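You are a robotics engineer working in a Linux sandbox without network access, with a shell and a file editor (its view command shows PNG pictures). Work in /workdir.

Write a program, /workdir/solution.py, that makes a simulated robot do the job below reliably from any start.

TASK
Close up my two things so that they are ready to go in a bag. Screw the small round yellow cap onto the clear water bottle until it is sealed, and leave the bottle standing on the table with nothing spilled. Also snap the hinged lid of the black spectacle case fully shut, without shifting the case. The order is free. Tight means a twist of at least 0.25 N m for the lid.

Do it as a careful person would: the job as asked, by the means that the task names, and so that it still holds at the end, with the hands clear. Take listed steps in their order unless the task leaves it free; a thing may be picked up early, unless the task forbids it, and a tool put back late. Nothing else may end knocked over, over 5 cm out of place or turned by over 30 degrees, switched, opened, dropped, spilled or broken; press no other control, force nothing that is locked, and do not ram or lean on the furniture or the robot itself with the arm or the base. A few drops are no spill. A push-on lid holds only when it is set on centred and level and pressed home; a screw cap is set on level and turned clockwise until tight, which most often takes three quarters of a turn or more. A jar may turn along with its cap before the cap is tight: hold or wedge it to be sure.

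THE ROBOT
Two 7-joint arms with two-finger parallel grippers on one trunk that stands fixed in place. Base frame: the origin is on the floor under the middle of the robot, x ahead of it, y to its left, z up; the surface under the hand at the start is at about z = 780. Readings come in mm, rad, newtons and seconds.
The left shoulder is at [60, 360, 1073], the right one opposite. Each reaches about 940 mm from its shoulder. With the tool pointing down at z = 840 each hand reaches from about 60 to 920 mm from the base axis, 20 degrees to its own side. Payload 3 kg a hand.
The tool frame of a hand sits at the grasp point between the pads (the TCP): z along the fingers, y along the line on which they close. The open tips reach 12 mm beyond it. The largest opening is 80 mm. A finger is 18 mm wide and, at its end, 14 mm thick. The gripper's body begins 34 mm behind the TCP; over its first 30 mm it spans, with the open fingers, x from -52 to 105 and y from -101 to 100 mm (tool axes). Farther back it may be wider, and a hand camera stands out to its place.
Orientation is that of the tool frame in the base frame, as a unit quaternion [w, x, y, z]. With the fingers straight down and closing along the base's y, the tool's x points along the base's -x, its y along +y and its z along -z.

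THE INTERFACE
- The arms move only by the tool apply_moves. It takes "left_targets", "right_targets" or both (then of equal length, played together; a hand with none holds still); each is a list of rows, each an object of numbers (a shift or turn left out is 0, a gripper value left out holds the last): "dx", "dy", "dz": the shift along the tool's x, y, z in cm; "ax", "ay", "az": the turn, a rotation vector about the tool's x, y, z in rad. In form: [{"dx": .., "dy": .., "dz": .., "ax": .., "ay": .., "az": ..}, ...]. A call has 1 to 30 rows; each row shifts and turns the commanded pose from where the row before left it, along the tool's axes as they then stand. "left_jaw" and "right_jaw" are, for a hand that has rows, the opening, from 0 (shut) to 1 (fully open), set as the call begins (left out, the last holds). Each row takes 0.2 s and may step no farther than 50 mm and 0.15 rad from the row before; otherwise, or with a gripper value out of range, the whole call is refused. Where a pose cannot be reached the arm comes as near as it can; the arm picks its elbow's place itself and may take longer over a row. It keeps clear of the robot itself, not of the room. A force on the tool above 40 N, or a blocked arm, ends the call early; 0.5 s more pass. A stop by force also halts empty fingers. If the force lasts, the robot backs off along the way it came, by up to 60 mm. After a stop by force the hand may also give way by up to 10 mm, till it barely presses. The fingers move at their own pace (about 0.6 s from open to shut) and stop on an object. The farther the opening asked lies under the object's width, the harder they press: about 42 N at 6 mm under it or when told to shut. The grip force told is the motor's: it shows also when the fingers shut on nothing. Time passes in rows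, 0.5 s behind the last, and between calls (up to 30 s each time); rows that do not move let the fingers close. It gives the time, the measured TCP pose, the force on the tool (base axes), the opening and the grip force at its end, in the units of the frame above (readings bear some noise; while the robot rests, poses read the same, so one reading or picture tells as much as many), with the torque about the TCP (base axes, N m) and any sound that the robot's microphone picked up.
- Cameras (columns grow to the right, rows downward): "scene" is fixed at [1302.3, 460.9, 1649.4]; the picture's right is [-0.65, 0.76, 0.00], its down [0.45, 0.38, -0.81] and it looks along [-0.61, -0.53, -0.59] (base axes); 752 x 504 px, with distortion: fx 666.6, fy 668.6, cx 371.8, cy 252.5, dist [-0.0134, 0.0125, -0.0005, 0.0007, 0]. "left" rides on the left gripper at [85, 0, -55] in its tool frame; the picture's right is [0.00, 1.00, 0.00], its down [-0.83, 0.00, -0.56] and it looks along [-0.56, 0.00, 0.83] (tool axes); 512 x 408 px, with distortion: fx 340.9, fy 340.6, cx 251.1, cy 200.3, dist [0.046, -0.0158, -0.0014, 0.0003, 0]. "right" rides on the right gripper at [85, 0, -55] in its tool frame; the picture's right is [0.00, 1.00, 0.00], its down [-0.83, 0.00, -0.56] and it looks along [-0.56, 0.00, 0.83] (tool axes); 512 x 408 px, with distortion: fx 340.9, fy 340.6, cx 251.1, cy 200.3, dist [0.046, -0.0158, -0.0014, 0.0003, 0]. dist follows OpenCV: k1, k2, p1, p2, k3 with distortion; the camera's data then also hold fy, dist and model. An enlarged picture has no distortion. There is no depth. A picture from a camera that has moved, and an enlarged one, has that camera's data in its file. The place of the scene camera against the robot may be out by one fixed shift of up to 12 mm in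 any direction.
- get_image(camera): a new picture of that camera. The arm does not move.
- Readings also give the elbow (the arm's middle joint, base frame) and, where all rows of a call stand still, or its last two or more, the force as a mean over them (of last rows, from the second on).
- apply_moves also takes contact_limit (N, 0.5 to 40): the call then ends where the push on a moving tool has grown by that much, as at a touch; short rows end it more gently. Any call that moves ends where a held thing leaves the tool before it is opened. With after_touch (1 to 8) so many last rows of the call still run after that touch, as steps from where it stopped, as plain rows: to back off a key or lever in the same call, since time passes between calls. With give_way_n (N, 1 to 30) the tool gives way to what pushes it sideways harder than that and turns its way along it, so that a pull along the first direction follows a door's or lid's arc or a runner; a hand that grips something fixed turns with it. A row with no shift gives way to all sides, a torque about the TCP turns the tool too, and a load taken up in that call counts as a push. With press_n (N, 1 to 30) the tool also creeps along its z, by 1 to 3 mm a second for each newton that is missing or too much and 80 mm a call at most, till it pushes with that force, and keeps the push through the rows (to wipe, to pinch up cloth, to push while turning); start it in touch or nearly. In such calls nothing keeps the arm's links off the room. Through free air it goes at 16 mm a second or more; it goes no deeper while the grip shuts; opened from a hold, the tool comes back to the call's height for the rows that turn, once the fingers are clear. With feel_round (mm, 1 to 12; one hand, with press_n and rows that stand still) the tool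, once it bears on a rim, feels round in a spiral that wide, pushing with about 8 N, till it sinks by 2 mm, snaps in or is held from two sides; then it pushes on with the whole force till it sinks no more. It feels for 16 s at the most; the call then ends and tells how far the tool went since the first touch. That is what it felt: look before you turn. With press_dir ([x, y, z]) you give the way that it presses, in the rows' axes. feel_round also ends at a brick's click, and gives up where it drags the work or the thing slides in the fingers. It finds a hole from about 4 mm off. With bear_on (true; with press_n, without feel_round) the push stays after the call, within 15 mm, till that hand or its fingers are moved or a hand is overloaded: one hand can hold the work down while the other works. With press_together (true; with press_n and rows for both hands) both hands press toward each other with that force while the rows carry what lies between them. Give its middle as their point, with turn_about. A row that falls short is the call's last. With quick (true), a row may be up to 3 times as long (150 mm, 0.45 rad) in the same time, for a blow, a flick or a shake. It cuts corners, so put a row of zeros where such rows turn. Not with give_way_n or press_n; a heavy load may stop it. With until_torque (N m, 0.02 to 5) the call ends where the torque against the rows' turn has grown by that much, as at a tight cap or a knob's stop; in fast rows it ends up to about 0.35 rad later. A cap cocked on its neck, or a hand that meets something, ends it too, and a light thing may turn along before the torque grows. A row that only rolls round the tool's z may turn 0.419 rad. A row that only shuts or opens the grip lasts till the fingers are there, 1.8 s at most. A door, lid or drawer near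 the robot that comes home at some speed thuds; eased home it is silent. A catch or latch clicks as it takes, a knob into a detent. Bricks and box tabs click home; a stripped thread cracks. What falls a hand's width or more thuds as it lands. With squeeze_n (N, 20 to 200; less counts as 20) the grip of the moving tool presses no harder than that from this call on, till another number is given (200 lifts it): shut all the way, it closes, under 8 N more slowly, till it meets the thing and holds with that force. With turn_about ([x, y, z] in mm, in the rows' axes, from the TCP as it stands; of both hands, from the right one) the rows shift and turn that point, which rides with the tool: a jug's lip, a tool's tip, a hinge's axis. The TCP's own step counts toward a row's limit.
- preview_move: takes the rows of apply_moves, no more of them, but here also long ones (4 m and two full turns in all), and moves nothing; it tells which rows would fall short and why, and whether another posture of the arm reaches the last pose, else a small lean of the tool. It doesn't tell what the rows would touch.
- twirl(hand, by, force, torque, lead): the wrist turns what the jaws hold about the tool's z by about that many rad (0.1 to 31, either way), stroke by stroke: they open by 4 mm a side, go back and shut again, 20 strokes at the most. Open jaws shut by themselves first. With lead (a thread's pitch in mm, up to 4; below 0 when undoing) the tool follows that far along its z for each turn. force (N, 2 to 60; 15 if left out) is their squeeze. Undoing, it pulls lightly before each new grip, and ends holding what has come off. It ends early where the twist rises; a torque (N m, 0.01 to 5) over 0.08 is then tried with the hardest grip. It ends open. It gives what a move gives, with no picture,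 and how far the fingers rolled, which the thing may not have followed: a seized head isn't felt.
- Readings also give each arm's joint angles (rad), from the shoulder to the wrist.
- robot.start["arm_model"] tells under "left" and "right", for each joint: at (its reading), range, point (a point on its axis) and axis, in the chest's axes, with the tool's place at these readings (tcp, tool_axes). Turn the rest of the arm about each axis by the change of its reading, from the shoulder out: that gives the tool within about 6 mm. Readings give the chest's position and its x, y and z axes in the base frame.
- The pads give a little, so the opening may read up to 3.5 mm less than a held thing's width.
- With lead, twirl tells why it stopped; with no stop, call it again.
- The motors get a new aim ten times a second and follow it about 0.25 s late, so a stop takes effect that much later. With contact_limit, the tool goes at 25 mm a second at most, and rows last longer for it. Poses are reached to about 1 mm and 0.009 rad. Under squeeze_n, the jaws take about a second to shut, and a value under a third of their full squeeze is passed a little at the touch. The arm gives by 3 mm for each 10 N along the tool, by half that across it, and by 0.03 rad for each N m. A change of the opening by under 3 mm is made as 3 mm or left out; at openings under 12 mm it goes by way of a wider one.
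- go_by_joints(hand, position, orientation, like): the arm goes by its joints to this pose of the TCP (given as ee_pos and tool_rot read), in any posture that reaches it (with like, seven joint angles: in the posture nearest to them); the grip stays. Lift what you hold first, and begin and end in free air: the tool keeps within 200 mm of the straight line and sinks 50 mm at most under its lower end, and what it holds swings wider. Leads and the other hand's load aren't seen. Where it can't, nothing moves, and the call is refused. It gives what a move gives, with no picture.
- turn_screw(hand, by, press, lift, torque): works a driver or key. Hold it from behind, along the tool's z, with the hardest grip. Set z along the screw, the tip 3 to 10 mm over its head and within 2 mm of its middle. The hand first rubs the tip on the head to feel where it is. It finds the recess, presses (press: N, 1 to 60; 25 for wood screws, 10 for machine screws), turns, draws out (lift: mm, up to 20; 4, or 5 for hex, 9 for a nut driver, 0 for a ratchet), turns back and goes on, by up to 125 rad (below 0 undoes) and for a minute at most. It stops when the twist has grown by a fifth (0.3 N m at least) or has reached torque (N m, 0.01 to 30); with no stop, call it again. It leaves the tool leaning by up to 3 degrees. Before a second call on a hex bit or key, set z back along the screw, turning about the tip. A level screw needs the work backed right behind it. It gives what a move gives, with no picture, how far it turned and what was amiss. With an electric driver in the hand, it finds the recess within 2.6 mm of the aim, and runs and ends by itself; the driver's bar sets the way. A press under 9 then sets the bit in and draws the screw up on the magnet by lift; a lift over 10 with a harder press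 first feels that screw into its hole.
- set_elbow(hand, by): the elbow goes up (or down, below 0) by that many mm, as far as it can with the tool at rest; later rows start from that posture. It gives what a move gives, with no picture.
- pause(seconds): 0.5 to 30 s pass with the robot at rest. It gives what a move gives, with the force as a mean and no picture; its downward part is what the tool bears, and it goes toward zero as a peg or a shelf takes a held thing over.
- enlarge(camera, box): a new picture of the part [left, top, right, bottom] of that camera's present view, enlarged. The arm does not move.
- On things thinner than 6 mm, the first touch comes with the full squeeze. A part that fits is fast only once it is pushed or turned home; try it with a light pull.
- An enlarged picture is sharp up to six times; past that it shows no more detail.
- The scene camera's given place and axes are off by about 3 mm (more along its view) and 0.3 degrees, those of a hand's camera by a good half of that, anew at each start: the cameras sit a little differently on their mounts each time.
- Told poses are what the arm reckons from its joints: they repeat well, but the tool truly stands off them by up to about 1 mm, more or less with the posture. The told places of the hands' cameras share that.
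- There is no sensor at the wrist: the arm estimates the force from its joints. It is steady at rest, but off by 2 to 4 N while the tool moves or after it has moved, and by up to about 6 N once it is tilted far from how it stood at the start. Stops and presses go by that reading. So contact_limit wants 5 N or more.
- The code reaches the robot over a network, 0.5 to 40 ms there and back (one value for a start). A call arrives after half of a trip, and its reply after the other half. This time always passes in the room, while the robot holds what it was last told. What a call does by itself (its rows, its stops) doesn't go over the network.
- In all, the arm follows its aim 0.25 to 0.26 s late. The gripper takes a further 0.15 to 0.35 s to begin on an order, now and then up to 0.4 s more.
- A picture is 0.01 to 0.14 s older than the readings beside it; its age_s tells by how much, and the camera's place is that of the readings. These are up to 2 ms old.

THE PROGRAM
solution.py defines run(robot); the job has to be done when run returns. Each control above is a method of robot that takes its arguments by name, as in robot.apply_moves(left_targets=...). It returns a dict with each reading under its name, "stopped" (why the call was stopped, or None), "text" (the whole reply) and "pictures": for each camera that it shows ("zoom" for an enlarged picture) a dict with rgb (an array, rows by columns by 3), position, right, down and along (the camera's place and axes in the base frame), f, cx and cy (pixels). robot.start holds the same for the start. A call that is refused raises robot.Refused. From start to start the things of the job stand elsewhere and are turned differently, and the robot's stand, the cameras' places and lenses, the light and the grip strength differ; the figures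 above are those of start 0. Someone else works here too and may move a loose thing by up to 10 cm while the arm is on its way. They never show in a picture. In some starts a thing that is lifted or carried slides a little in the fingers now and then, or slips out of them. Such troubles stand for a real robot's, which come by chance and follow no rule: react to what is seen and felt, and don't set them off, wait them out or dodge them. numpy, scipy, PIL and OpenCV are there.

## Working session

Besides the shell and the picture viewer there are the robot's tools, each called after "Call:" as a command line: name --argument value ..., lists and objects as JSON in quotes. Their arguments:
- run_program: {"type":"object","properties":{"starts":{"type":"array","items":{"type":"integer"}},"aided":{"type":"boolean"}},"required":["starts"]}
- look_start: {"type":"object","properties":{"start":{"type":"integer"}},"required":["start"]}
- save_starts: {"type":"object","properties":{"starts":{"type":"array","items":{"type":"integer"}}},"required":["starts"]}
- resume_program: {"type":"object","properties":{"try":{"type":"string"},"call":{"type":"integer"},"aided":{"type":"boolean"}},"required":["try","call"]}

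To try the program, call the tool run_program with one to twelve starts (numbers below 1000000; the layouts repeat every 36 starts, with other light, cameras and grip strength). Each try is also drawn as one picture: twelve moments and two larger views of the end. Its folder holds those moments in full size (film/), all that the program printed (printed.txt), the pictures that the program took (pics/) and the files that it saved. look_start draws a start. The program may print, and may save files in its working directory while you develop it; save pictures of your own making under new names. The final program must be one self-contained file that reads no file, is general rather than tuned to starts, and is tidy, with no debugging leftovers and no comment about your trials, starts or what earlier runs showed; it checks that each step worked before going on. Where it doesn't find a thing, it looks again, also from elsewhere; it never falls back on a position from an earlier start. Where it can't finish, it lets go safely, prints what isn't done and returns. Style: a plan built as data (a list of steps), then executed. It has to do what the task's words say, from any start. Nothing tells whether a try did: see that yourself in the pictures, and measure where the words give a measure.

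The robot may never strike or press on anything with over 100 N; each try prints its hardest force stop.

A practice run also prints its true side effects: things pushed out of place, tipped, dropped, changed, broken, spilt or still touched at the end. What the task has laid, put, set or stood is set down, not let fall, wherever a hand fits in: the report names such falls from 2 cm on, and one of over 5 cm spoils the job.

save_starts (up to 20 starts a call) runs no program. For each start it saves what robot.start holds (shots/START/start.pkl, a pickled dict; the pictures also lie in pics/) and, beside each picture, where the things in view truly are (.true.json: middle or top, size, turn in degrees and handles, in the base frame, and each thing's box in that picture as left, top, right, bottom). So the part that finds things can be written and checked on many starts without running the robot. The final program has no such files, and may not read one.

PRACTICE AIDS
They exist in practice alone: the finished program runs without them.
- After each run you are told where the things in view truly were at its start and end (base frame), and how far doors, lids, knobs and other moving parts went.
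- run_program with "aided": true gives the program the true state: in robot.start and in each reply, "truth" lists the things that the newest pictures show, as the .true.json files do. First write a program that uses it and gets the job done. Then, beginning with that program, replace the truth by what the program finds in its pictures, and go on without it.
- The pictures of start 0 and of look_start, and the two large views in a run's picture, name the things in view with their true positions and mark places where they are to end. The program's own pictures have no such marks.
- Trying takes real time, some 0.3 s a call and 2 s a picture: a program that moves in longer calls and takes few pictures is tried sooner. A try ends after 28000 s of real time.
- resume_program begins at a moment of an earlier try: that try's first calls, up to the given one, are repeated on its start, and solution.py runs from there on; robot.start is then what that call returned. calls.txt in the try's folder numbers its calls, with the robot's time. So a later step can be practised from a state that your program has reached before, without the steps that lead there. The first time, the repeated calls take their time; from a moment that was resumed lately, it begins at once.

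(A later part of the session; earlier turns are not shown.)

View /workdir/runs/021_start16/film.png

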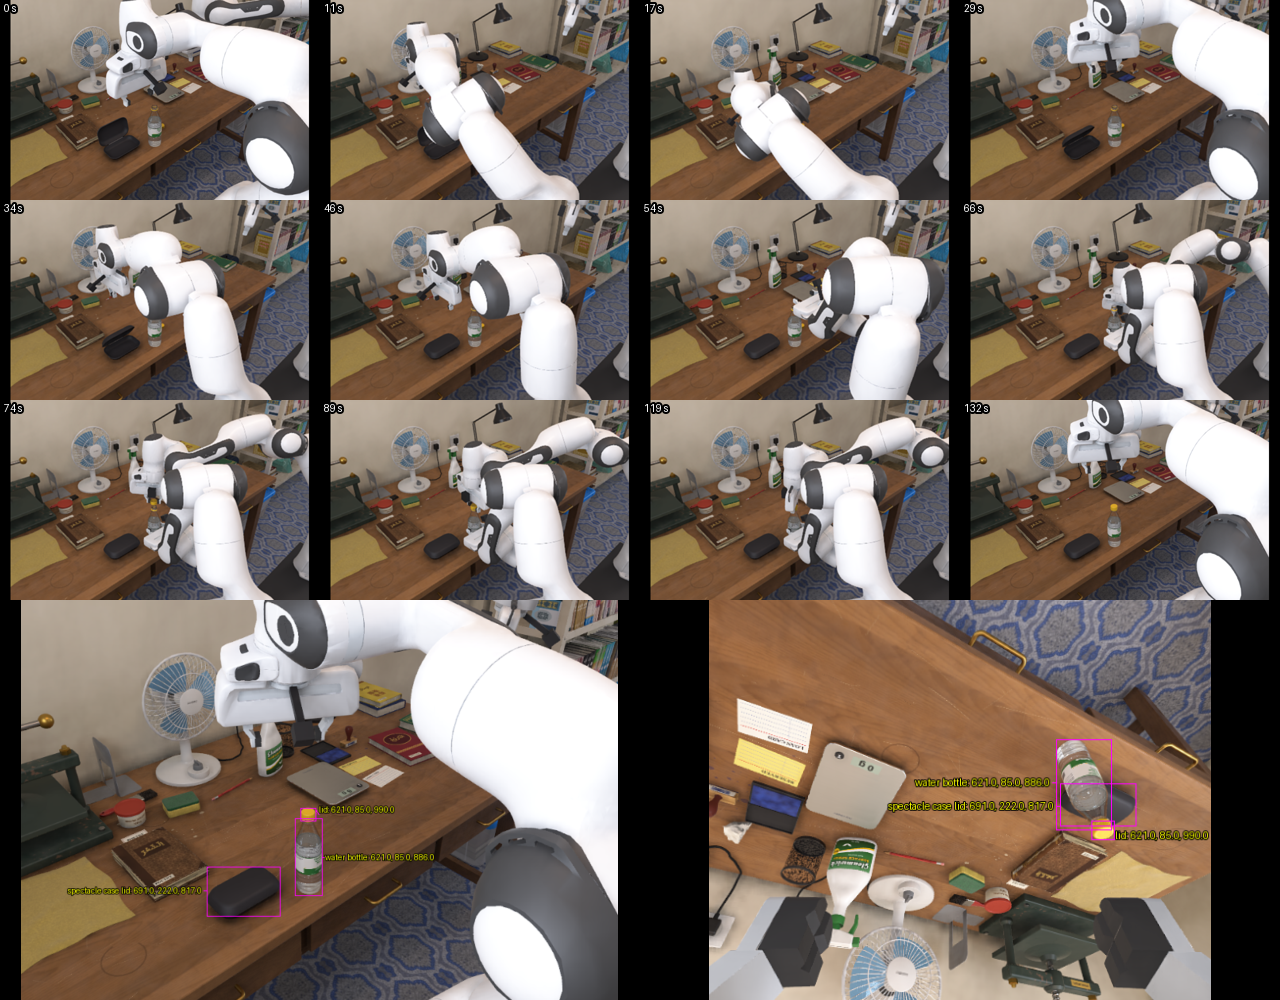

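```bash
cd /workdir && wc -l src/*.py && cat src/a_head.py src/b_geom.py
```

```text
   58 src/a_head.py
  102 src/b_geom.py
  118 src/c_kin.py
  348 src/d_vision.py
   93 src/e_motion.py
  176 src/f_routes.py
  427 src/g_job.py
   47 src/z_log.py
 1369 total
"""Screw the yellow cap onto the water bottle and snap the spectacle case shut.

Lengths are in mm and angles in rad, in the base frame unless said otherwise.
A pose is a pair (position, rotation matrix) of a hand's tool frame.
"""
import copy
import math
from collections import Counter, namedtuple

import cv2
import numpy as np
from scipy.optimize import minimize
from scipy.sparse import csr_matrix
from scipy.sparse.csgraph import dijkstra
from scipy.spatial.transform import Rotation

DEG = math.pi / 180
UP = np.array([0.0, 0.0, 1.0])

# ---------------------------------------------------------------- sizes of the things

TABLE = 780.0
CAP_RADIUS, CAP_HEIGHT, CAP_PITCH = 16.0, 13.0, 3.0
BOTTLE_RADIUS = 32.0
RING_RADIUS, RING_FOOT, RING_TOP = 15.8, TABLE + 197.2, TABLE + 202.3
MOUTH = TABLE + 213.0                       # top of the bottle's neck
CAP_SEATED, CAP_TIGHT = MOUTH - 6.4, MOUTH - 9.3      # height of the cap's lower edge
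CASE_LENGTH, CASE_WIDTH, CASE_HALF_HEIGHT = 165.0, 100.0, 21.0
HINGE_BACK = 51.0                           # from the middle of the case to its hinge
CASE_CORNER = 32.0
CASE_PROFILE = [(0, 0), (6, 14), (12, 19), (23, 21)]  # each half as (inset from its rim, height over it)
# places on the lid as (distance from the hinge, height over the lid's rim)
LID_CREST = (92.0, 21.7)                    # the corner by which the lid is pressed down
LID_PINCH, LID_PINCH_SLOPE = (78.0, 19.5), 9 * DEG    # where the lid's wall is pinched

# ---------------------------------------------------------------- sizes of the robot

FINGERTIP, FINGER_HALF_WIDTH, FULL_OPENING = 12.0, 9.0, 80.0
# two edges where a finger meets its dark pad, in the tool frame, with y counted from the pad's face
PAD_SEAMS = [((10.2, 8.7, 6.0), (10.2, 8.7, -5.0)), ((7.2, 7.8, -6.7), (-2.8, 7.8, -6.7))]
JOINT_MARGIN = 0.08
STRAIGHT_ELBOW = 0.66
# (link, x, y, z, radius): from the shoulder with all joints at zero, y towards the other arm
LINK_BALLS = [(2, 0, 0, 120, 66), (2, 10, 0, 220, 66), (3, 82, 45, 316, 66), (3, 82, -45, 316, 66),
              (3, 10, 0, 400, 64), (4, 0, 0, 480, 62), (4, 0, 55, 550, 48), (4, 0, 85, 620, 46),
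              (4, 0, 82, 700, 54), (5, 0, 0, 700, 58), (5, -44, 0, 700, 52), (5, -88, 0, 655, 50),
              (5, -88, 0, 700, 50), (5, -88, 0, 745, 48), (6, -88, 0, 785, 48), (6, -122, -48, 785, 36)]
# (x, y, z, radius) in the tool frame: the gripper's body, the box on it, the camera
HAND_BALLS = [(0, y, z, r) for y in (-78, -39, 0, 39, 78) for z, r in ((-56, 27), (-82, 34))]
HAND_BALLS += [(-38, 0, -48, 20), (-38, 0, -72, 20), (55, 0, -88, 14), (90, 0, -62, 26)]

TRAVEL_HEIGHT = MOUTH + 75                  # from here up the hand clears all the things


class Setback(Exception):
    """A step did not go as it should."""


# ---------------------------------------------------------------- geometry

def unit(v):
    return np.asarray(v, float) / np.linalg.norm(v)


def rot(vector):
    return Rotation.from_rotvec(vector).as_matrix()


def rotvec(matrix):
    return Rotation.from_matrix(matrix).as_rotvec()


def point(xy, z):
    return np.array([xy[0], xy[1], z], float)


def apart(a, b):
    """Distance between two places, seen from above."""
    return math.hypot(a[0] - b[0], a[1] - b[1])


def bearing(origin, target):
    return math.atan2(target[1] - origin[1], target[0] - origin[0])


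def tool(yaw=0.0, tilt=0.0, roll=0.0):
    """Fingers down, then raised by tilt towards the bearing yaw, then rolled about themselves."""
    return rot([0, 0, yaw]) @ rot([0, -tilt, 0]) @ np.diag([-1.0, 1.0, -1.0]) @ rot([0, 0, roll])


def backed(pose, by):
    """The pose drawn back along its fingers."""
    return pose[0] - by * pose[1][:, 2], pose[1]


def raised(pose, height=TRAVEL_HEIGHT):
    return point(pose[0], max(height, pose[0][2])), pose[1]


def alike(a, b):
    return np.linalg.norm(a[0] - b[0]) < 20 and np.linalg.norm(rotvec(a[1].T @ b[1])) < 0.09


def between(a, b, step, turn):
    """Poses after a up to b, at most step and turn apart."""
    twist = rotvec(a[1].T @ b[1])
    count = max(1, math.ceil(np.linalg.norm(b[0] - a[0]) / step), math.ceil(np.linalg.norm(twist) / turn))
    return [(a[0] + (b[0] - a[0]) * k / count, a[1] @ rot(twist * k / count)) for k in range(1, count + 1)]


# A box with rounded edges; a ball and a post are special cases of it.
Shape = namedtuple("Shape", "centre axes half radius")


def ball(centre, radius):
    return Shape(centre, np.eye(3), np.zeros(3), radius)


def post(xy, foot, top, radius):
    return Shape(point(xy, (foot + top) / 2), np.eye(3), np.array([0, 0, (top - foot) / 2]), radius)


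def distance_to(shapes, points):
    """Distance of each point from the nearest shape."""
    nearest = np.full(points.shape[:-1], 1e3)
    for shape in shapes:
        beyond = np.maximum(np.abs((points - shape.centre) @ shape.axes) - shape.half, 0)
        nearest = np.minimum(nearest, np.linalg.norm(beyond, axis=-1) - shape.radius)
    return nearest


def bottle_shapes(xy):
    return [post(xy, TABLE, TABLE + 130, BOTTLE_RADIUS), post(xy, TABLE, TABLE + 165, 25),
            post(xy, TABLE, MOUTH - 10, 17)]


class Case(namedtuple("Case", "x y yaw angle")):
    """Middle of the case, bearing from there to its hinge, and how far the lid stands open."""

    @property
    def axes(self):
        """Columns: towards the hinge, along the hinge, up."""
        return rot([0, 0, self.yaw])

    @property
    def hinge(self):
        return point(self, TABLE + CASE_HALF_HEIGHT) + HINGE_BACK * self.axes[:, 0]

    def lid_axes(self, angle=None):
        return self.axes @ rot([0, self.angle if angle is None else angle, 0])

    def on_lid(self, out, over, along=0.0, angle=None):
        return self.hinge + self.lid_axes(angle) @ [-out, along, over]

    def shapes(self):
        half = np.array([CASE_WIDTH, CASE_LENGTH, CASE_HALF_HEIGHT]) / 2 - 8
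        return [Shape(point(self, TABLE + CASE_HALF_HEIGHT / 2), self.axes, half, 8),
                Shape(self.on_lid(HINGE_BACK, CASE_HALF_HEIGHT / 2), self.lid_axes(), half, 8)]
```

```bash
cd /workdir && cat src/d_vision.py
```

```text
# ---------------------------------------------------------------- pictures

WOOD = np.array([165.0, 112.0, 72.0], np.float32)       # every picture is balanced to this desk colour
DESK_X, DESK_Y = (340.0, 1100.0), (-620.0, 620.0)       # the part of the desk that is searched


def ramp(values, zero, one):
    return np.clip((values - zero) / (one - zero), 0, 1)


def white_balance(picture):
    """Gains that bring the desk's wood in this picture to WOOD."""
    rgb = picture["rgb"].reshape(-1, 3).astype(np.float32) + 1
    r, g, b = rgb.T
    woody = (r > 1.15 * g) & (r < 2 * g) & (g > 1.15 * b) & (g < 2.3 * b) & (r > 60)
    return WOOD / np.median(rgb[woody], axis=0) if woody.mean() > 0.03 else np.ones(3, np.float32)


def desk_grid(cell, height):
    x, y = np.meshgrid(np.arange(*DESK_X, cell), np.arange(*DESK_Y, cell), indexing="ij")
    return np.stack([x, y, np.full_like(x, height)], axis=-1)


class View:
    """A picture, its camera, and maps of what its pixels look like."""

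    def __init__(self, picture, gains, shift=0.0, screens=()):
        self.position = np.array(picture["position"], float) + shift
        self.axes = np.array([picture[k] for k in ("right", "down", "along")], float)
        self.focal = np.array([picture["f"], picture.get("fy", picture["f"])], float)
        self.centre = np.array([picture["cx"], picture["cy"]], float)
        self.distortion = picture.get("dist")
        self.rgb = cv2.GaussianBlur(picture["rgb"].astype(np.float32), (0, 0), 0.6) * gains.astype(np.float32)
        self.clear = np.ones(self.rgb.shape[:2], np.float32)        # 0 where the robot is in the way
        self.clear = self.without(screens).clear
        r, g, b = np.moveaxis(self.rgb, -1, 0)
        total = r + g + b + 20
        wood_hue = (WOOD[1] - WOOD[2]) / (WOOD[0] - WOOD[2])
        warmth, light = (r - b) / (r + b + 12), total / (WOOD.sum() + 20)
        off_wood = np.linalg.norm(self.rgb / total[..., None] - WOOD / (WOOD.sum() + 20), axis=2)
        self.maps = {
            "yellow": ramp((g - b - wood_hue * (r - b) - 3 * np.maximum(0, g - r)) / total, 0.01, 0.11),
            "black": ramp(np.abs(warmth), 0.34, 0.14) * ramp(light, 1.05, 0.75),
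            "pale": np.maximum(ramp(warmth, 0.25, 0.12) * ramp(light, 0.8, 1.1), ramp((g - r) / total, 0.02, 0.08)),
            "wood": ramp(off_wood, 0.085, 0.06) * ramp(light, 0.58, 0.68),
        }

    def without(self, solids):
        """The same view with what these convex solids cover left out."""
        view = copy.copy(self)
        view.clear = self.clear.copy()
        for corners in solids:
            if self.depth(corners).min() > 15:
                cv2.fillConvexPoly(view.clear, np.round(self.hull(corners)).astype(np.int32), 0)
        return view

    def depth(self, points):
        return (points - self.position) @ self.axes[2]

    def scale(self, place):
        """Pixels to a mm at this place."""
        return self.focal[0] / max(self.depth(place), 20.0)

    def project(self, points):
        local = (points - self.position) @ self.axes.T
        xy = local[..., :2] / np.maximum(local[..., 2:], 1.0)
        if self.distortion is not None:
            k1, k2, p1, p2, k3 = self.distortion
            x, y = np.clip(xy[..., 0], -1, 1), np.clip(xy[..., 1], -1, 1)
            r2 = x * x + y * y
            radial = r2 * (k1 + r2 * (k2 + r2 * k3))
            xy = xy + np.stack([x * radial + 2 * p1 * x * y + p2 * (r2 + 2 * x * x),
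                                y * radial + 2 * p2 * x * y + p1 * (r2 + 2 * y * y)], axis=-1)
        return np.clip(xy * self.focal + self.centre, -5000, 5000)

    def on_level(self, pixel, height):
        """About where a pixel's ray meets a level plane."""
        ray = np.append((pixel - self.centre) / self.focal, 1) @ self.axes
        return self.position + ray * (height - self.position[2]) / min(ray[2], -0.05)

    def hull(self, points):
        return cv2.convexHull(self.project(points).astype(np.float32))[:, 0].astype(float)

    @staticmethod
    def sample(image, pixels):
        """The image at pixels of shape (rows, columns, 2); zero outside it."""
        return cv2.remap(image, pixels.astype(np.float32), None, cv2.INTER_LINEAR)

    def at(self, image, points):
        """One of the view's maps where these points appear."""
        return self.sample(image, self.project(points)[None])[0]

    def shows(self, points):
        """The share of these points that nothing hides and that lie in the picture."""
        return float(self.at(self.clear, points).mean())


def finger_screens(pose, width):
    """The corners of the four convex pieces that enclose a hand's fingers."""
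    sections = [(13, -1, 16), (-10, -1, 17), (-40, 6, 36)]      # z, and from where to where outside the gap
    return [np.array([pose[0] + pose[1] @ [x, side * (width / 2 + y), z]
                      for z, *span in pair for y in span for x in (-10, 10)])
            for side in (1, -1) for pair in zip(sections, sections[1:])]


def mount_error(view, pose, width):
    """How far a hand's camera sits off its told place, in the tool frame: seen from the seams of its pads."""
    seam = np.vstack([np.linspace(a, b, 6) for a, b in PAD_SEAMS]) + [0, width / 2, 0]
    sides = np.array([np.vstack([(seam + [0, across, 0]) * [1, side, 1] for side in (1, -1)]) for across in (0.6, -0.6)])
    light = np.log(cv2.GaussianBlur(view.rgb.sum(axis=2), (0, 0), 1.5) + 30)
    error = np.zeros(3)
    for step in (1.0, 0.15):
        tries = error + step * np.mgrid[-8:9, -8:9, -8:9].reshape(3, -1).T
        pale, dark = (view.sample(light, view.project(pose[0] + (points - tries[:, None]) @ pose[1].T)) for points in sides)
        error = tries[np.argmax((pale - dark).mean(axis=1) - (pale - dark).std(axis=1) / 2)]
    return error


# ---------------------------------------------------------------- fitting outlines to pictures

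def circle(radius, height, count=24):
    turn = np.linspace(0, 2 * math.pi, count, endpoint=False)
    return np.stack([radius * np.cos(turn), radius * np.sin(turn), np.full(count, height)], axis=1)


def drum(radius, height):
    return np.vstack([circle(radius, 0), circle(radius, height)])


def half_case():
    """Points on one half of the case as (towards the hinge, along it, over the rim), from the hinge."""
    turn = (np.arange(20) // 5 + np.arange(20) % 5 / 4) * math.pi / 2
    corner = np.sign(np.stack([np.cos(turn[2::5]), np.sin(turn[2::5])], 1)).repeat(5, axis=0)
    rim = corner * (np.array([CASE_WIDTH, CASE_LENGTH]) / 2 - CASE_CORNER)
    outward = np.stack([np.cos(turn), np.sin(turn)], 1)
    return np.vstack([np.column_stack([rim + (CASE_CORNER - inset) * outward - [HINGE_BACK, 0], np.full(20, over)])
                      for inset, over in CASE_PROFILE])


CAP_POINTS, RING_POINTS = drum(CAP_RADIUS, CAP_HEIGHT), drum(RING_RADIUS, RING_TOP - RING_FOOT)
HALF_CASE = half_case()
GLOBE = np.vstack([circle(math.cos(a), math.sin(a), 10) for a in np.linspace(-1.3, 1.3, 5)])


def case_solids(values):
    case = Case(*values)
    return [case.hinge + HALF_CASE * [1, 1, -1] @ case.axes.T, case.hinge + HALF_CASE @ case.lid_axes().T]


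def bottle_solids(xy):
    body = np.vstack([drum(BOTTLE_RADIUS + 3, 140), circle(RING_RADIUS + 4, MOUTH - TABLE)])
    return [body + point(xy, TABLE)]


def outline(view, solids, count=64):
    """Points round the joint outline of convex solids, with their outward normals and spacing."""
    hulls = [view.hull(points) for points in solids]
    sides = [np.roll(hull, -1, axis=0) - hull for hull in hulls]
    lengths = [np.linalg.norm(side, axis=1) + 1e-9 for side in sides]
    normals = [side[:, ::-1] * [1, -1] / length[:, None] for side, length in zip(sides, lengths)]
    parts = []
    for i, (hull, side, length) in enumerate(zip(hulls, sides, lengths)):
        ends = np.cumsum(length)
        along = (np.arange(count) + 0.5) * ends[-1] / count
        k = np.searchsorted(ends, along)
        at = hull[k] + side[k] * (1 - (ends[k] - along) / length[k])[:, None]
        share = np.ones(count)
        for j in range(len(hulls)):
            if j != i:
                share *= ramp((at @ normals[j].T - (hulls[j] * normals[j]).sum(1)).max(axis=1), 0, 3)
        parts.append((at, normals[i][k], share * ends[-1] / count))
    return [np.concatenate(column) for column in zip(*parts)]


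# What is fitted: its colour, its solids for given values, what change of each value counts as a mm,
# which side of the outline is used (1 the camera's, -1 the far one, 0 all), and the least quality.
Model = namedtuple("Model", "colour solids units side least")
Sighting = namedtuple("Sighting", "values quality seen")

CASE = Model("black", case_solids, (1, 1, 0.8 * DEG, 0.8 * DEG), 0, 0.6)
LYING_CAP = Model("yellow", lambda xy: [CAP_POINTS + point(xy, TABLE)], (1, 1), 0, 0.87)
RING = Model("yellow", lambda xy: [RING_POINTS + point(xy, RING_FOOT)], (1, 1), 1, 0.75)


def edge_evidence(view, model, values, reach):
    """For each point of the outline: how the colour falls across it, and its share, in view or not."""
    solids = model.solids(values)
    at, normal, length = outline(view, solids)
    if model.side:
        top, foot = view.project(solids[0].mean(axis=0) + [UP, -UP])
        length = length * ramp(model.side * normal @ (foot - top) / (np.linalg.norm(foot - top) + 1e-9), -0.3, -0.1)
    offsets = np.array([-1, -0.5, -0.2, 0.2, 0.5, 1])[:, None, None]
    pixels = at + offsets * max(reach * view.scale(solids[0][0]), 2.0) * normal
    across = view.sample(view.maps[model.colour], pixels)
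    return across[:3] - across[:2:-1], length * view.sample(view.clear, pixels).min(axis=0) / (length.sum() + 1e-9)


def fit(views, model, start, reaches):
    """Moves a model until its outline lies on the edge of its colour, searching ever less widely.

    The quality is the share of the visible outline that is a true edge.
    """
    values, units = np.array(start, float), np.array(model.units, float)
    for reach in reaches:
        def loss(change):
            evidence = (edge_evidence(view, model, values + change * units, reach) for view in views)
            return -sum(falls.mean(axis=0) @ shares for falls, shares in evidence)
        simplex = np.vstack([np.zeros(len(values)), 0.7 * reach * np.eye(len(values))])
        best = minimize(loss, simplex[0], method="Nelder-Mead",
                        options=dict(initial_simplex=simplex, xatol=0.04 * reach, fatol=1, maxfev=220))
        values = values + best.x * units
    evidence = [edge_evidence(view, model, values, reaches[-1]) for view in views]
    good = sum(shares @ (falls.max(axis=0) > 0.3) for falls, shares in evidence)
    seen = [shares.sum() for _, shares in evidence]
    return Sighting(values, good / max(sum(seen), 1e-6), max(seen))


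# ---------------------------------------------------------------- where the things may be

def yellow_spots(view, height, inner, count):
    """Places where a level disc or ring of the cap's size at this height looks yellow, and its rim doesn't."""
    grid = desk_grid(2.0, height)
    yellow = view.sample(view.maps["yellow"] * view.clear, view.project(grid))
    radius = 2 * np.hypot(*np.mgrid[-18:19, -18:19])
    spot, rim = (radius >= inner) & (radius <= CAP_RADIUS + 1), (radius >= 26) & (radius <= 34)
    score = cv2.filter2D(yellow, -1, spot / spot.sum() - rim / rim.sum())
    rows, columns = np.nonzero((score >= cv2.dilate(score, np.ones((13, 13)))) & (score > 0.04))
    return [grid[rows[i], columns[i], :2] for i in np.argsort(-score[rows, columns])[:count]]


def yellow_top(view, xy, height):
    """The yellow share of the place where a cap's top would be."""
    disc = np.vstack([circle(radius, 0) for radius in (4, 8, 12)]) + point(xy, height)
    clear = view.at(view.clear, disc)
    return float(clear @ (view.at(view.maps["yellow"], disc) > 0.15) / max(clear.sum(), 1))


def bottle_body(views, xy):
    """How far the views agree that the bottle's pale body stands there; black things may hide it."""
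    body = np.vstack([circle(18, z) for z in np.linspace(20, 120, 6)]) + point(xy, TABLE)
    shares = [(view.at(view.maps["pale"] * view.clear, body).mean(),
               view.at((1 - view.maps["black"] * (1 - view.maps["pale"])) * view.clear, body).mean()) for view in views]
    return min([pale / shown for pale, shown in shares if shown > 0.3], default=0.0)


def case_guesses(view):
    """Poses of the case whose outline best covers a black patch in the picture."""
    black = cv2.morphologyEx((view.maps["black"] * view.clear > 0.5).astype(np.uint8), cv2.MORPH_CLOSE, np.ones((3, 3)))
    count, labels, stats, centres = cv2.connectedComponentsWithStats(cv2.morphologyEx(black, cv2.MORPH_OPEN, np.ones((7, 7))))
    ranked = []
    for patch in range(1, count):
        middle = view.on_level(centres[patch], TABLE + 35)
        area = stats[patch, cv2.CC_STAT_AREA] / view.scale(middle) ** 2 / (CASE_LENGTH * CASE_WIDTH)
        if not (0.4 < area < 3 and DESK_X[0] < middle[0] < DESK_X[1] and DESK_Y[0] < middle[1] < DESK_Y[1]):
            continue
        for yaw in range(-180, 180, 20):
            for angle in (0, 50, 100):
                case = Case(middle[0], middle[1], yaw * DEG, angle * DEG)
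                for _ in range(3):
                    drawn, tried = np.zeros_like(black), case
                    for points in case_solids(case):
                        cv2.fillConvexPoly(drawn, np.round(view.hull(points)).astype(np.int32), 1)
                    drawn[view.clear == 0] = 0
                    m = cv2.moments(drawn, True)
                    off = middle - view.on_level(np.array([m["m10"], m["m01"]]) / max(m["m00"], 1), TABLE + 35)
                    case = case._replace(x=case.x + off[0], y=case.y + off[1])
                shared = np.count_nonzero(labels[drawn > 0] == patch)
                ranked.append((shared / (m["m00"] + stats[patch, cv2.CC_STAT_AREA] - shared), tried))
    return [case for overlap, case in sorted(ranked, reverse=True)[:4] if overlap > 0.55]


def find_case(views, last):
    """The case, near where it was last seen or else anywhere."""
    fits = [fit(views, CASE, last, (9, 3))] if last else []
    if not fits or fits[0].quality < 0.85:
        fits += [fit(views, CASE, guess, (9, 3)) for view in views for guess in case_guesses(view)]
    fits = [found for found in fits if found.quality > CASE.least and found.seen > 0.6]
    return Case(*max(fits, key=lambda found: found.quality).values) if fits else None


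class Eyes:
    """The two hand cameras."""

    def __init__(self, robot, hands):
        self.robot, self.hands = robot, hands
        self.gains, self.mounts = {}, {}
        for hand in hands:
            picture = robot.start["pictures"][hand.side]
            self.gains[hand] = white_balance(picture)
            self.mounts[hand] = mount_error(View(picture, self.gains[hand]), hand.pose, hand.width)

    def develop(self, hand, picture):
        screens = finger_screens(hand.pose, hand.width)
        for other in self.hands:
            if other is not hand and other.pose[0][2] > RING_FOOT:
                screens += finger_screens(other.pose, other.width)
                screens += [b.centre + b.radius * GLOBE for b in other.arm.shapes(other.posture)]
        view = View(picture, self.gains[hand], hand.pose[1] @ self.mounts[hand], screens)
        view.hand = hand
        return view

    def look(self, hand):
        return self.develop(hand, self.robot.get_image(camera=hand.side)["pictures"][hand.side])

    def closer(self, view, place):
        """An enlarged picture round the place."""
        size = np.array(view.clear.shape[::-1])
        half = size / 2 * np.clip(70 * view.scale(place) / size[1], 1 / 6, 1)
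        middle = np.clip(view.project(place), half, size - half)
        box = np.concatenate([middle - half, middle + half]).round().tolist()
        return self.develop(view.hand, self.robot.enlarge(camera=view.hand.side, box=box)["pictures"]["zoom"])

    def confirm(self, views, model, guesses, screens=()):
        """Yields the likeliest guesses that hold in an enlarged picture, each with that picture."""
        rough = [fit([view.without(screens)], model, guess, (5, 2)) for view, guess in guesses]
        tried = []
        for xy, quality, seen in sorted(rough, key=lambda found: -found.quality * min(found.seen, 0.7)):
            if quality < 0.5 or seen < 0.25 or len(tried) == 4 or any(apart(xy, other) < 12 for other in tried):
                continue
            tried.append(xy)
            points = model.solids(xy)[0]
            for view in sorted(views, key=lambda view: -view.scale(points[0]) * view.without(screens).shows(points) ** 2):
                if view.without(screens).shows(points) > 0.25:
                    close = self.closer(view, points.mean(axis=0)).without(screens)
                    found = fit([close], model, xy, (5, 2, 1))
                    if found.quality > model.least and found.seen > 0.25:
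                        yield found.values, close

    def find_cap(self, views, screens):
        """Where the cap lies on the desk."""
        guesses = [(view, xy) for view in views for xy in yellow_spots(view.without(screens), TABLE + CAP_HEIGHT / 2, 0, 4)]
        for xy, close in self.confirm(views, LYING_CAP, guesses, screens):
            if yellow_top(close, xy, TABLE + CAP_HEIGHT) > 0.6:
                return xy
        return None

    def find_bottle(self, views):
        """Where the bottle stands, and the height of the cap's lower edge if that is on it."""
        guesses = [(view, xy) for view in views for height, inner in ((RING_TOP - 2, 13), (MOUTH - 5, 0))
                   for xy in yellow_spots(view, height, inner, 12) if bottle_body(views, xy) > 0.55]
        for xy, close in self.confirm(views, RING, guesses):
            if yellow_top(close, xy, CAP_TIGHT + CAP_HEIGHT + 1) < 0.65:
                return xy, None
            cap = Model("yellow", lambda z: [CAP_POINTS + point(xy, z[0])], (1,), -1, 0.6)
            found = fit([close], cap, [CAP_SEATED], (6, 2, 1))
            if found.quality > cap.least:
                return xy, found.values[0]
        return None, None
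```

```bash
cd /workdir && cat src/g_job.py
```

```text
# ---------------------------------------------------------------- the job

# where the hands wait and look from, as (position, yaw, tilt) of the left one; the right one mirrors it
LOOKOUTS = [((450, 275, 1300), -0.5, 0.18), ((640, 380, 1300), -1.3, 0.0), ((430, 210, 1330), 0.15, 0.0)]
SHUT_LID = 4 * DEG
TWISTS = (0.44, 0.34)                       # N m: asked of the cap, and the least that will do


class Job:
    """What is known of the things, and the steps that close them up."""

    def __init__(self, robot):
        readings = dict(robot.start)
        self.hands = self.left, self.right = [Hand(side, robot, readings) for side in ("left", "right")]
        self.eyes, self.desk = Eyes(robot, self.hands), DeskTop()
        self.case = self.bottle = self.cap = None       # as last seen; the cap only while it lies on the desk
        self.cap_height = None                          # of the cap's lower edge, while it is on the bottle
        self.home = None                                # where the bottle stood, while it stands elsewhere
        self.cap_route = self.cap_in_hand = None        # how the cap was taken, and where it sits in the tool frame
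        self.surveyed = self.holding = self.snapped = self.tightened = False

    # ------------------------------------------------------------ how things stand

    @property
    def case_shut(self):
        return self.snapped and self.case is not None and abs(self.case.angle) < SHUT_LID

    @property
    def case_to_do(self):
        return self.case is not None and not self.case_shut

    @property
    def sealed(self):
        return self.tightened and self.cap_height is not None and self.cap_height < CAP_TIGHT + 1.5

    @property
    def bottle_to_do(self):
        cap_known = any(known is not None for known in (self.cap, self.cap_height, self.cap_in_hand))
        return self.bottle is not None and cap_known and not self.sealed

    def undone(self):
        checks = [(self.case_shut, "the spectacle case is not snapped shut"),
                  (self.sealed, "the bottle is not sealed"),
                  (self.home is None, "the bottle is not back where it stood")]
        return [words for done, words in checks if not done]

    def other(self, hand):
        return self.right if hand is self.left else self.left

    def obstacles(self, hand, case=True, bottle=True):
        other = self.other(hand)
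        shapes = other.arm.shapes(other.posture)
        if case and self.case is not None:
            shapes += self.case.shapes()
        if bottle and self.bottle is not None:
            shapes += bottle_shapes(self.bottle)
        return shapes

    # ------------------------------------------------------------ looking

    def look(self, *things):
        """Looks with both cameras and notes where the things are; returns the views and what wasn't found."""
        views, missing = [self.eyes.look(hand) for hand in self.hands], []
        if "bottle" in things:
            bottle, cap_height = self.eyes.find_bottle(views)
            if bottle is None:
                missing.append("bottle")
            else:
                self.bottle, self.cap_height = bottle, cap_height
        screens = [] if self.bottle is None else bottle_solids(self.bottle)
        if "case" in things:
            case = find_case([view.without(screens) for view in views], self.case)
            self.case = case or self.case
            missing += [] if case else ["case"]
        if self.cap_height is not None:
            self.cap = None
        elif "cap" in things:
            cap = self.eyes.find_cap(views, screens)
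            self.cap = self.cap if cap is None else cap
            missing += ["cap"] if cap is None else []
        return views, missing

    def require(self, thing, *others):
        if thing in self.look(thing, *others)[1]:
            raise Setback(f"the {thing} is not to be seen")

    def survey(self):
        """Finds the things afresh, from further lookouts if need be, and maps the bare desk."""
        self.case = self.bottle = self.cap = self.cap_height = None
        missing, views = ["bottle", "case", "cap"], []
        for lookout in LOOKOUTS:
            for hand in self.hands:
                self.park(hand, lookout)
            more, missing = self.look(*missing)
            views += more
            if not missing:
                break
        solids = case_solids(self.case) if self.case else []
        solids += [] if self.bottle is None else bottle_solids(self.bottle)
        solids += [] if self.cap is None else LYING_CAP.solids(self.cap)
        self.desk.update(views, solids)
        for place, radius in ((self.bottle, BOTTLE_RADIUS), (self.cap, CAP_RADIUS)):
            if place is not None:
                self.desk.free(place, radius)
        for hand in self.hands:
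            self.park(hand)
        self.surveyed = True

    # ------------------------------------------------------------ coming and going

    def park(self, hand, lookout=LOOKOUTS[0]):
        place, yaw, tilt = lookout
        side = 1 if hand is self.left else -1
        pose = (np.array(place, float) * [1, side, 1], tool(side * yaw, tilt))
        if not alike(pose, hand.pose):
            planned = plan(hand.arm, [Route(0.0, [pose])], self.obstacles(hand), now=hand.posture)
            if planned is None:
                raise Setback(f"the {hand.side} hand has no way to its lookout")
            hand.swing(pose, planned.posture)

    def leave(self, hand):
        """Draws the hand back along its fingers and up into free air."""
        if hand.pose[0][2] < TRAVEL_HEIGHT - 10:
            hand.move(way_out(hand.pose))

    def come_over(self, hand, thing, routes, seeds=UPRIGHT_SEEDS, watch=("bottle", "case"), **ignored):
        """Goes to the start of the best route, looks again, and returns that route's poses as they now lie."""
        for _ in range(3):
            planned = plan(hand.arm, routes(), self.obstacles(hand, **ignored), seeds, hand.posture)
            if planned is None:
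                break
            hand.swing(planned.route.poses[0], planned.posture)
            self.require(thing, *watch)
            near = [route for route in routes() if alike(route.poses[0], hand.pose)]
            planned = plan(hand.arm, near, self.obstacles(hand, **ignored), [hand.posture], least=3.0)
            if planned is not None:
                return planned.route.poses
        raise Setback(f"the {hand.side} hand has no way to the {thing}")

    def withdraw(self):
        """Puts down what the hands hold and takes them into free air."""
        self.surveyed = self.holding = False
        if self.cap_in_hand is not None:
            self.cap_in_hand = None
            if self.right.width > CAP_RADIUS:
                self.right.attempt([raised(self.right.pose), *self.cap_route[:2]])
                self.right.attempt(self.cap_route[2:3], step=10, contact_limit=8)
        for hand in (self.right, self.left):
            if hand.width < FULL_OPENING - 3:
                hand.open(min(FULL_OPENING, hand.width + 25))
            if hand.pose[0][2] < TRAVEL_HEIGHT - 10:
                hand.attempt(way_out(hand.pose))

    # ------------------------------------------------------------ moving the bottle

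    def best_hold(self, bottle):
        """A hold for the left hand that leaves the right one room to fetch the cap and screw it on."""
        left, right = self.left.arm, self.right.arm
        shapes = bottle_shapes(bottle) + (self.case._replace(angle=0.0).shapes() if self.case else [])
        work = [[screw_route(right, bottle)]] + ([] if self.cap is None else [cap_routes(right, self.cap, bottle)])
        if not all(plan(right, routes, shapes, least=10.0) for routes in work):
            return None
        clutter = self.desk.clutter(bottle)
        holds = [plan(left, [hold_route(bottle, R)], shapes + clutter, OVERTURNED_SEEDS, least=8.0) for R in HOLD_TOOLS]
        for hold in sorted(filter(None, holds), key=lambda hold: hold.cost):
            if all(plan(right, routes, shapes + left.shapes(hold.final_posture), least=10.0) for routes in work):
                return hold
        return None

    def case_hand(self, bottle):
        """A hand that can close the case while the bottle stands there."""
        shapes = [] if bottle is None else bottle_shapes(bottle)
        low = self.case._replace(angle=min(self.case.angle, LID_LOW))
        for hand in sorted(self.hands, key=lambda hand: apart(hand.arm.shoulder, self.case)):
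            work = [press_routes(hand.arm, low)] + ([swing_routes(self.case, self.case)] if self.case.angle > LID_LOW else [])
            if all(plan(hand.arm, routes, shapes, least=10.0) for routes in work):
                return hand
        return None

    def workable(self, bottle):
        return ((not self.bottle_to_do or self.best_hold(bottle) is not None)
                and (not self.case_to_do or self.case_hand(bottle) is not None))

    def choose_carry(self, score, acceptable):
        """The hand and the path to the acceptable place of the lowest score."""
        shapes = self.case.shapes() if self.case else []
        room = self.desk.room(shapes + ([] if self.cap is None else [post(self.cap, TABLE, TABLE + 10, CAP_RADIUS)]))
        options = []
        for hand in self.hands:
            reach = self.desk.distance(hand.arm.shoulder)
            cost, path_to = self.desk.paths(self.bottle, room, reach < CARRY_REACH)
            scores = score(cost, room) + 0.3 * max(0.0, apart(self.bottle, hand.arm.shoulder) - 750)
            for _ in range(16):
                cell = int(np.argmin(scores))
                if np.isfinite(scores.flat[cell]):
                    options.append((scores.flat[cell], hand, path_to(cell)))
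                    scores[self.desk.distance(options[-1][2][-1]) < 35] = np.inf
        for _, hand, path in sorted(options, key=lambda option: option[0]):
            if plan(hand.arm, carry_routes(hand.arm, path, NECK_GRIP), shapes, least=10.0) and acceptable(path[-1]):
                return hand, path
        raise Setback("there is no way to carry the bottle to a fitting place")

    def carry(self, hand, path):
        """Takes the bottle by its neck along the path, just off the table, and stands it down."""
        def routes():
            if apart(self.bottle, path[0]) > 15:
                raise Setback("the bottle has been moved")
            return carry_routes(hand.arm, [self.bottle, *path[1:]], NECK_GRIP if self.cap_height is None else CAPPED_GRIP)
        hand.open(60)
        poses = self.come_over(hand, "bottle", routes, watch=("case", "cap"), bottle=False)
        hand.move(poses[:3], step=20)
        if not 20 < hand.grip(60) < 37:
            raise Setback("the fingers missed the bottle's neck")
        self.home = self.bottle if self.home is None else self.home
        try:
            hand.move(poses[3:4], step=4)
            hand.move(poses[4:-3], step=10)
        finally:
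            hand.attempt([(point(hand.aim[0], poses[2][0][2] - 2), hand.aim[1])], step=2, contact_limit=6)
        hand.open(60)
        self.leave(hand)
        self.require("bottle")
        if apart(self.bottle, path[-1]) > 12:
            raise Setback("the bottle didn't come to stand where it should")
        hand.open()
        self.park(hand)

    def make_room(self):
        """Brings the bottle to where both hands can work, unless it stands there already."""
        def score(cost, room):
            left, right = (self.desk.distance(hand.arm.shoulder) for hand in self.hands)
            wants = [left - 860, right - 745, 85 - room] + ([] if self.cap is None else [130 - self.desk.distance(self.cap)])
            scores = 0.7 * cost + 2 * np.maximum(0, wants).sum(axis=0)
            return np.where((room > BOTTLE_RADIUS + 28) & (left < 915) & (right < 785), scores, np.inf)
        if not self.workable(self.bottle):
            self.carry(*self.choose_carry(score, self.workable))

    def put_back(self):
        def score(cost, room):
            away = self.desk.distance(self.home)
            return np.where(np.isfinite(cost) & (away < 45), 10 * away + 8 * np.maximum(0, BOTTLE_RADIUS + 14 - room), np.inf)
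        if apart(self.bottle, self.home) > 20:
            self.survey()
            if self.bottle is None:
                raise Setback("the bottle is not to be seen")
            self.carry(*self.choose_carry(score, lambda place: True))
        self.home = None

    # ------------------------------------------------------------ the case

    def hand_for_case(self):
        hand = self.case_hand(self.bottle)
        if hand is None:
            raise Setback("neither hand has a way to the case")
        self.park(self.other(hand))
        return hand

    def swing_lid(self):
        """Pinches the upright lid and brings it forward; pushing it there would slide the case."""
        hand, place = self.hand_for_case(), None

        def routes():
            return swing_routes(self.case, place or self.case)
        for _ in range(2):
            hand.open(64)
            poses = self.come_over(hand, "case", routes, case=False)
            place = place or self.case
            hand.move(poses[:2])
            hand.move(poses[2:3], step=15)
            if not 1.5 < hand.grip(30) < 16:
                raise Setback("the fingers missed the lid's wall")
            hand.move(poses[3:-2], step=6, turn=0.06)
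            hand.open(52)
            hand.move(poses[-2:], step=25)
            self.park(hand)
            self.case = place._replace(angle=55 * DEG)
            self.require("case")
            if self.case.angle > LID_LOW:
                raise Setback("the lid didn't come along")
            if not 4.5 < apart(self.case, place) < 25:
                break

    def press_lid(self):
        """Presses the lid down with the fingertips, ever harder until its catch clicks."""
        hand = self.hand_for_case()
        hand.open(0)
        poses = self.come_over(hand, "case", lambda: press_routes(hand.arm, self.case), case=False)
        hand.heard = ""
        hand.move(poses[:3])
        hand.attempt(poses[3:], step=8)
        for force in (8, 18, 30):
            hand.play([{}] * 6, press_n=force, press_dir=hand.downward)
            if "click" in hand.heard:
                break
        self.snapped = hand.pose[0][2] < poses[-1][0][2] + 3
        self.leave(hand)
        hand.open()
        self.park(hand)
        self.case = self.case._replace(angle=0.0)
        self.require("case")
        if not self.case_shut:
            raise Setback("the lid didn't stay down")

    # ------------------------------------------------------------ the bottle

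    def hold_bottle(self):
        hand, hold = self.left, self.best_hold(self.bottle)
        if hold is None:
            raise Setback("the hands have no room at the bottle")
        R, planned_for = hold.route.poses[0][1], self.bottle

        def routes():
            if apart(self.bottle, planned_for) > 15:
                raise Setback("the bottle has been moved")
            return [hold_route(self.bottle, R)]
        self.park(self.right)
        hand.open()
        poses = self.come_over(hand, "bottle", routes, [hold.posture], watch=("case", "cap"))
        hand.move(poses[:2])
        hand.move([hold_grip(self.bottle, R)], step=15)
        if not 45 < hand.grip(25) < 68:
            raise Setback("the fingers missed the bottle")
        self.holding = True

    def take_cap(self):
        hand = self.right
        hand.open(56)
        poses = self.come_over(hand, "cap", lambda: cap_routes(hand.arm, self.cap, self.bottle), watch=("case",))
        hand.move(poses[:2])
        cap = self.eyes.find_cap([self.eyes.look(hand)], bottle_solids(self.bottle))
        if cap is None or apart(cap, self.cap) > 10:
            raise Setback("the cap is no longer where it was")
        poses[2] = cap_grip(cap, poses[2][1])
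        hand.move([backed(poses[2], 25), poses[2]], step=15)
        if abs(hand.grip(25) - 2 * CAP_RADIUS) > 4.5:
            raise Setback("the fingers missed the cap")
        place, R = hand.pose
        self.cap, self.cap_route, self.cap_in_hand = None, poses, (point(cap, TABLE) - place) @ R * [1, 0, 1]

    def seat_cap(self):
        """Takes the cap over the mouth, centres it by eye, and presses it onto the neck."""
        hand = self.right
        hand.move(self.cap_route[3:], step=25)
        R = hand.aim[1]

        def with_cap_at(height):
            return point(self.bottle, height) - R @ self.cap_in_hand, R
        view = self.eyes.look(hand)
        ring = fit([self.eyes.closer(view, point(self.bottle, MOUTH))], RING, self.bottle, (5, 2, 1))
        if ring.quality < RING.least or ring.seen < 0.4:
            raise Setback("the bottle's neck is not to be seen under the cap")
        self.bottle = ring.values
        hand.move([with_cap_at(MOUTH + 8), with_cap_at(MOUTH + 1)], step=6)
        seated = with_cap_at(CAP_SEATED + 2)[0][2]
        hand.play([{}] * 8, press_n=8, press_dir=hand.downward)
        if hand.pose[0][2] > seated:
            hand.play([{}] * 3, press_n=10, press_dir=hand.downward, feel_round=5)
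        if hand.pose[0][2] > seated:
            raise Setback("the cap didn't go down over the neck")
        hand.open(50)
        self.cap_in_hand = None
        self.leave(hand)
        self.require("bottle")
        if self.cap_height is None:
            raise Setback("the cap didn't stay on the neck")

    def screw_cap(self):
        """Turns the cap until the twist rises, and sees that it has come all the way down."""
        hand = self.right
        hand.open(50)
        poses = self.come_over(hand, "bottle", lambda: [screw_route(hand.arm, self.bottle)], watch=())
        if self.cap_height is None:
            raise Setback("the cap is no longer on the bottle")
        hand.move([poses[0], (point(self.bottle, self.cap_height + SCREW_GRIP), poses[0][1])], step=20)
        self.tightened = any(hand.twirl(8.0, twist) for twist in TWISTS)
        self.leave(hand)
        self.require("bottle")
        if not self.sealed:
            raise Setback("the cap didn't come down tight")

    def let_go(self):
        self.right.open()
        self.park(self.right)
        self.left.open()
        self.holding = False
        self.leave(self.left)
        self.park(self.left)

    def check(self):
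        self.survey()
        if self.undone():
            raise Setback("; ".join(self.undone()))


# A step: what it does, the part of the job that it serves, when it is due, and the method that does it.
Step = namedtuple("Step", "words part due act")

PLAN = [
    Step("find the things", "looking", lambda job: not job.surveyed, Job.survey),
    Step("make room to work", "room", lambda job: job.bottle is not None, Job.make_room),
    Step("bring the lid forward", "case", lambda job: job.case_to_do and job.case.angle > LID_LOW, Job.swing_lid),
    Step("snap the lid shut", "case", lambda job: job.case_to_do, Job.press_lid),
    Step("hold the bottle", "bottle", lambda job: job.bottle_to_do, Job.hold_bottle),
    Step("take the cap", "bottle", lambda job: job.holding and job.cap is not None, Job.take_cap),
    Step("set the cap on the neck", "bottle", lambda job: job.cap_in_hand is not None, Job.seat_cap),
    Step("screw the cap tight", "bottle", lambda job: job.holding and not job.sealed, Job.screw_cap),
    Step("let go of the bottle", "bottle", lambda job: job.holding, Job.let_go),
    Step("put the bottle back", "return", lambda job: job.home is not None and job.bottle is not None, Job.put_back),
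    Step("check the result", "checking", lambda job: True, Job.check),
]
TRIES = {"looking": 3, "room": 5, "case": 4, "bottle": 6, "return": 4, "checking": 2}


def run(robot):
    """Works through the plan; after a setback, lets go, looks afresh and takes up what is still due."""
    job, setbacks = Job(robot), Counter()
    while setbacks["looking"] < TRIES["looking"]:
        try:
            for step in PLAN:
                if setbacks[step.part] < TRIES[step.part] and step.due(job):
                    step.act(job)
            break
        except Setback as setback:
            print(f"Could not {step.words}: {setback}.")
            setbacks[step.part] += 1
            job.withdraw()
    print("Not done: " + "; ".join(job.undone()) + "." if job.undone() else "The bottle is sealed and the case is shut.")
```

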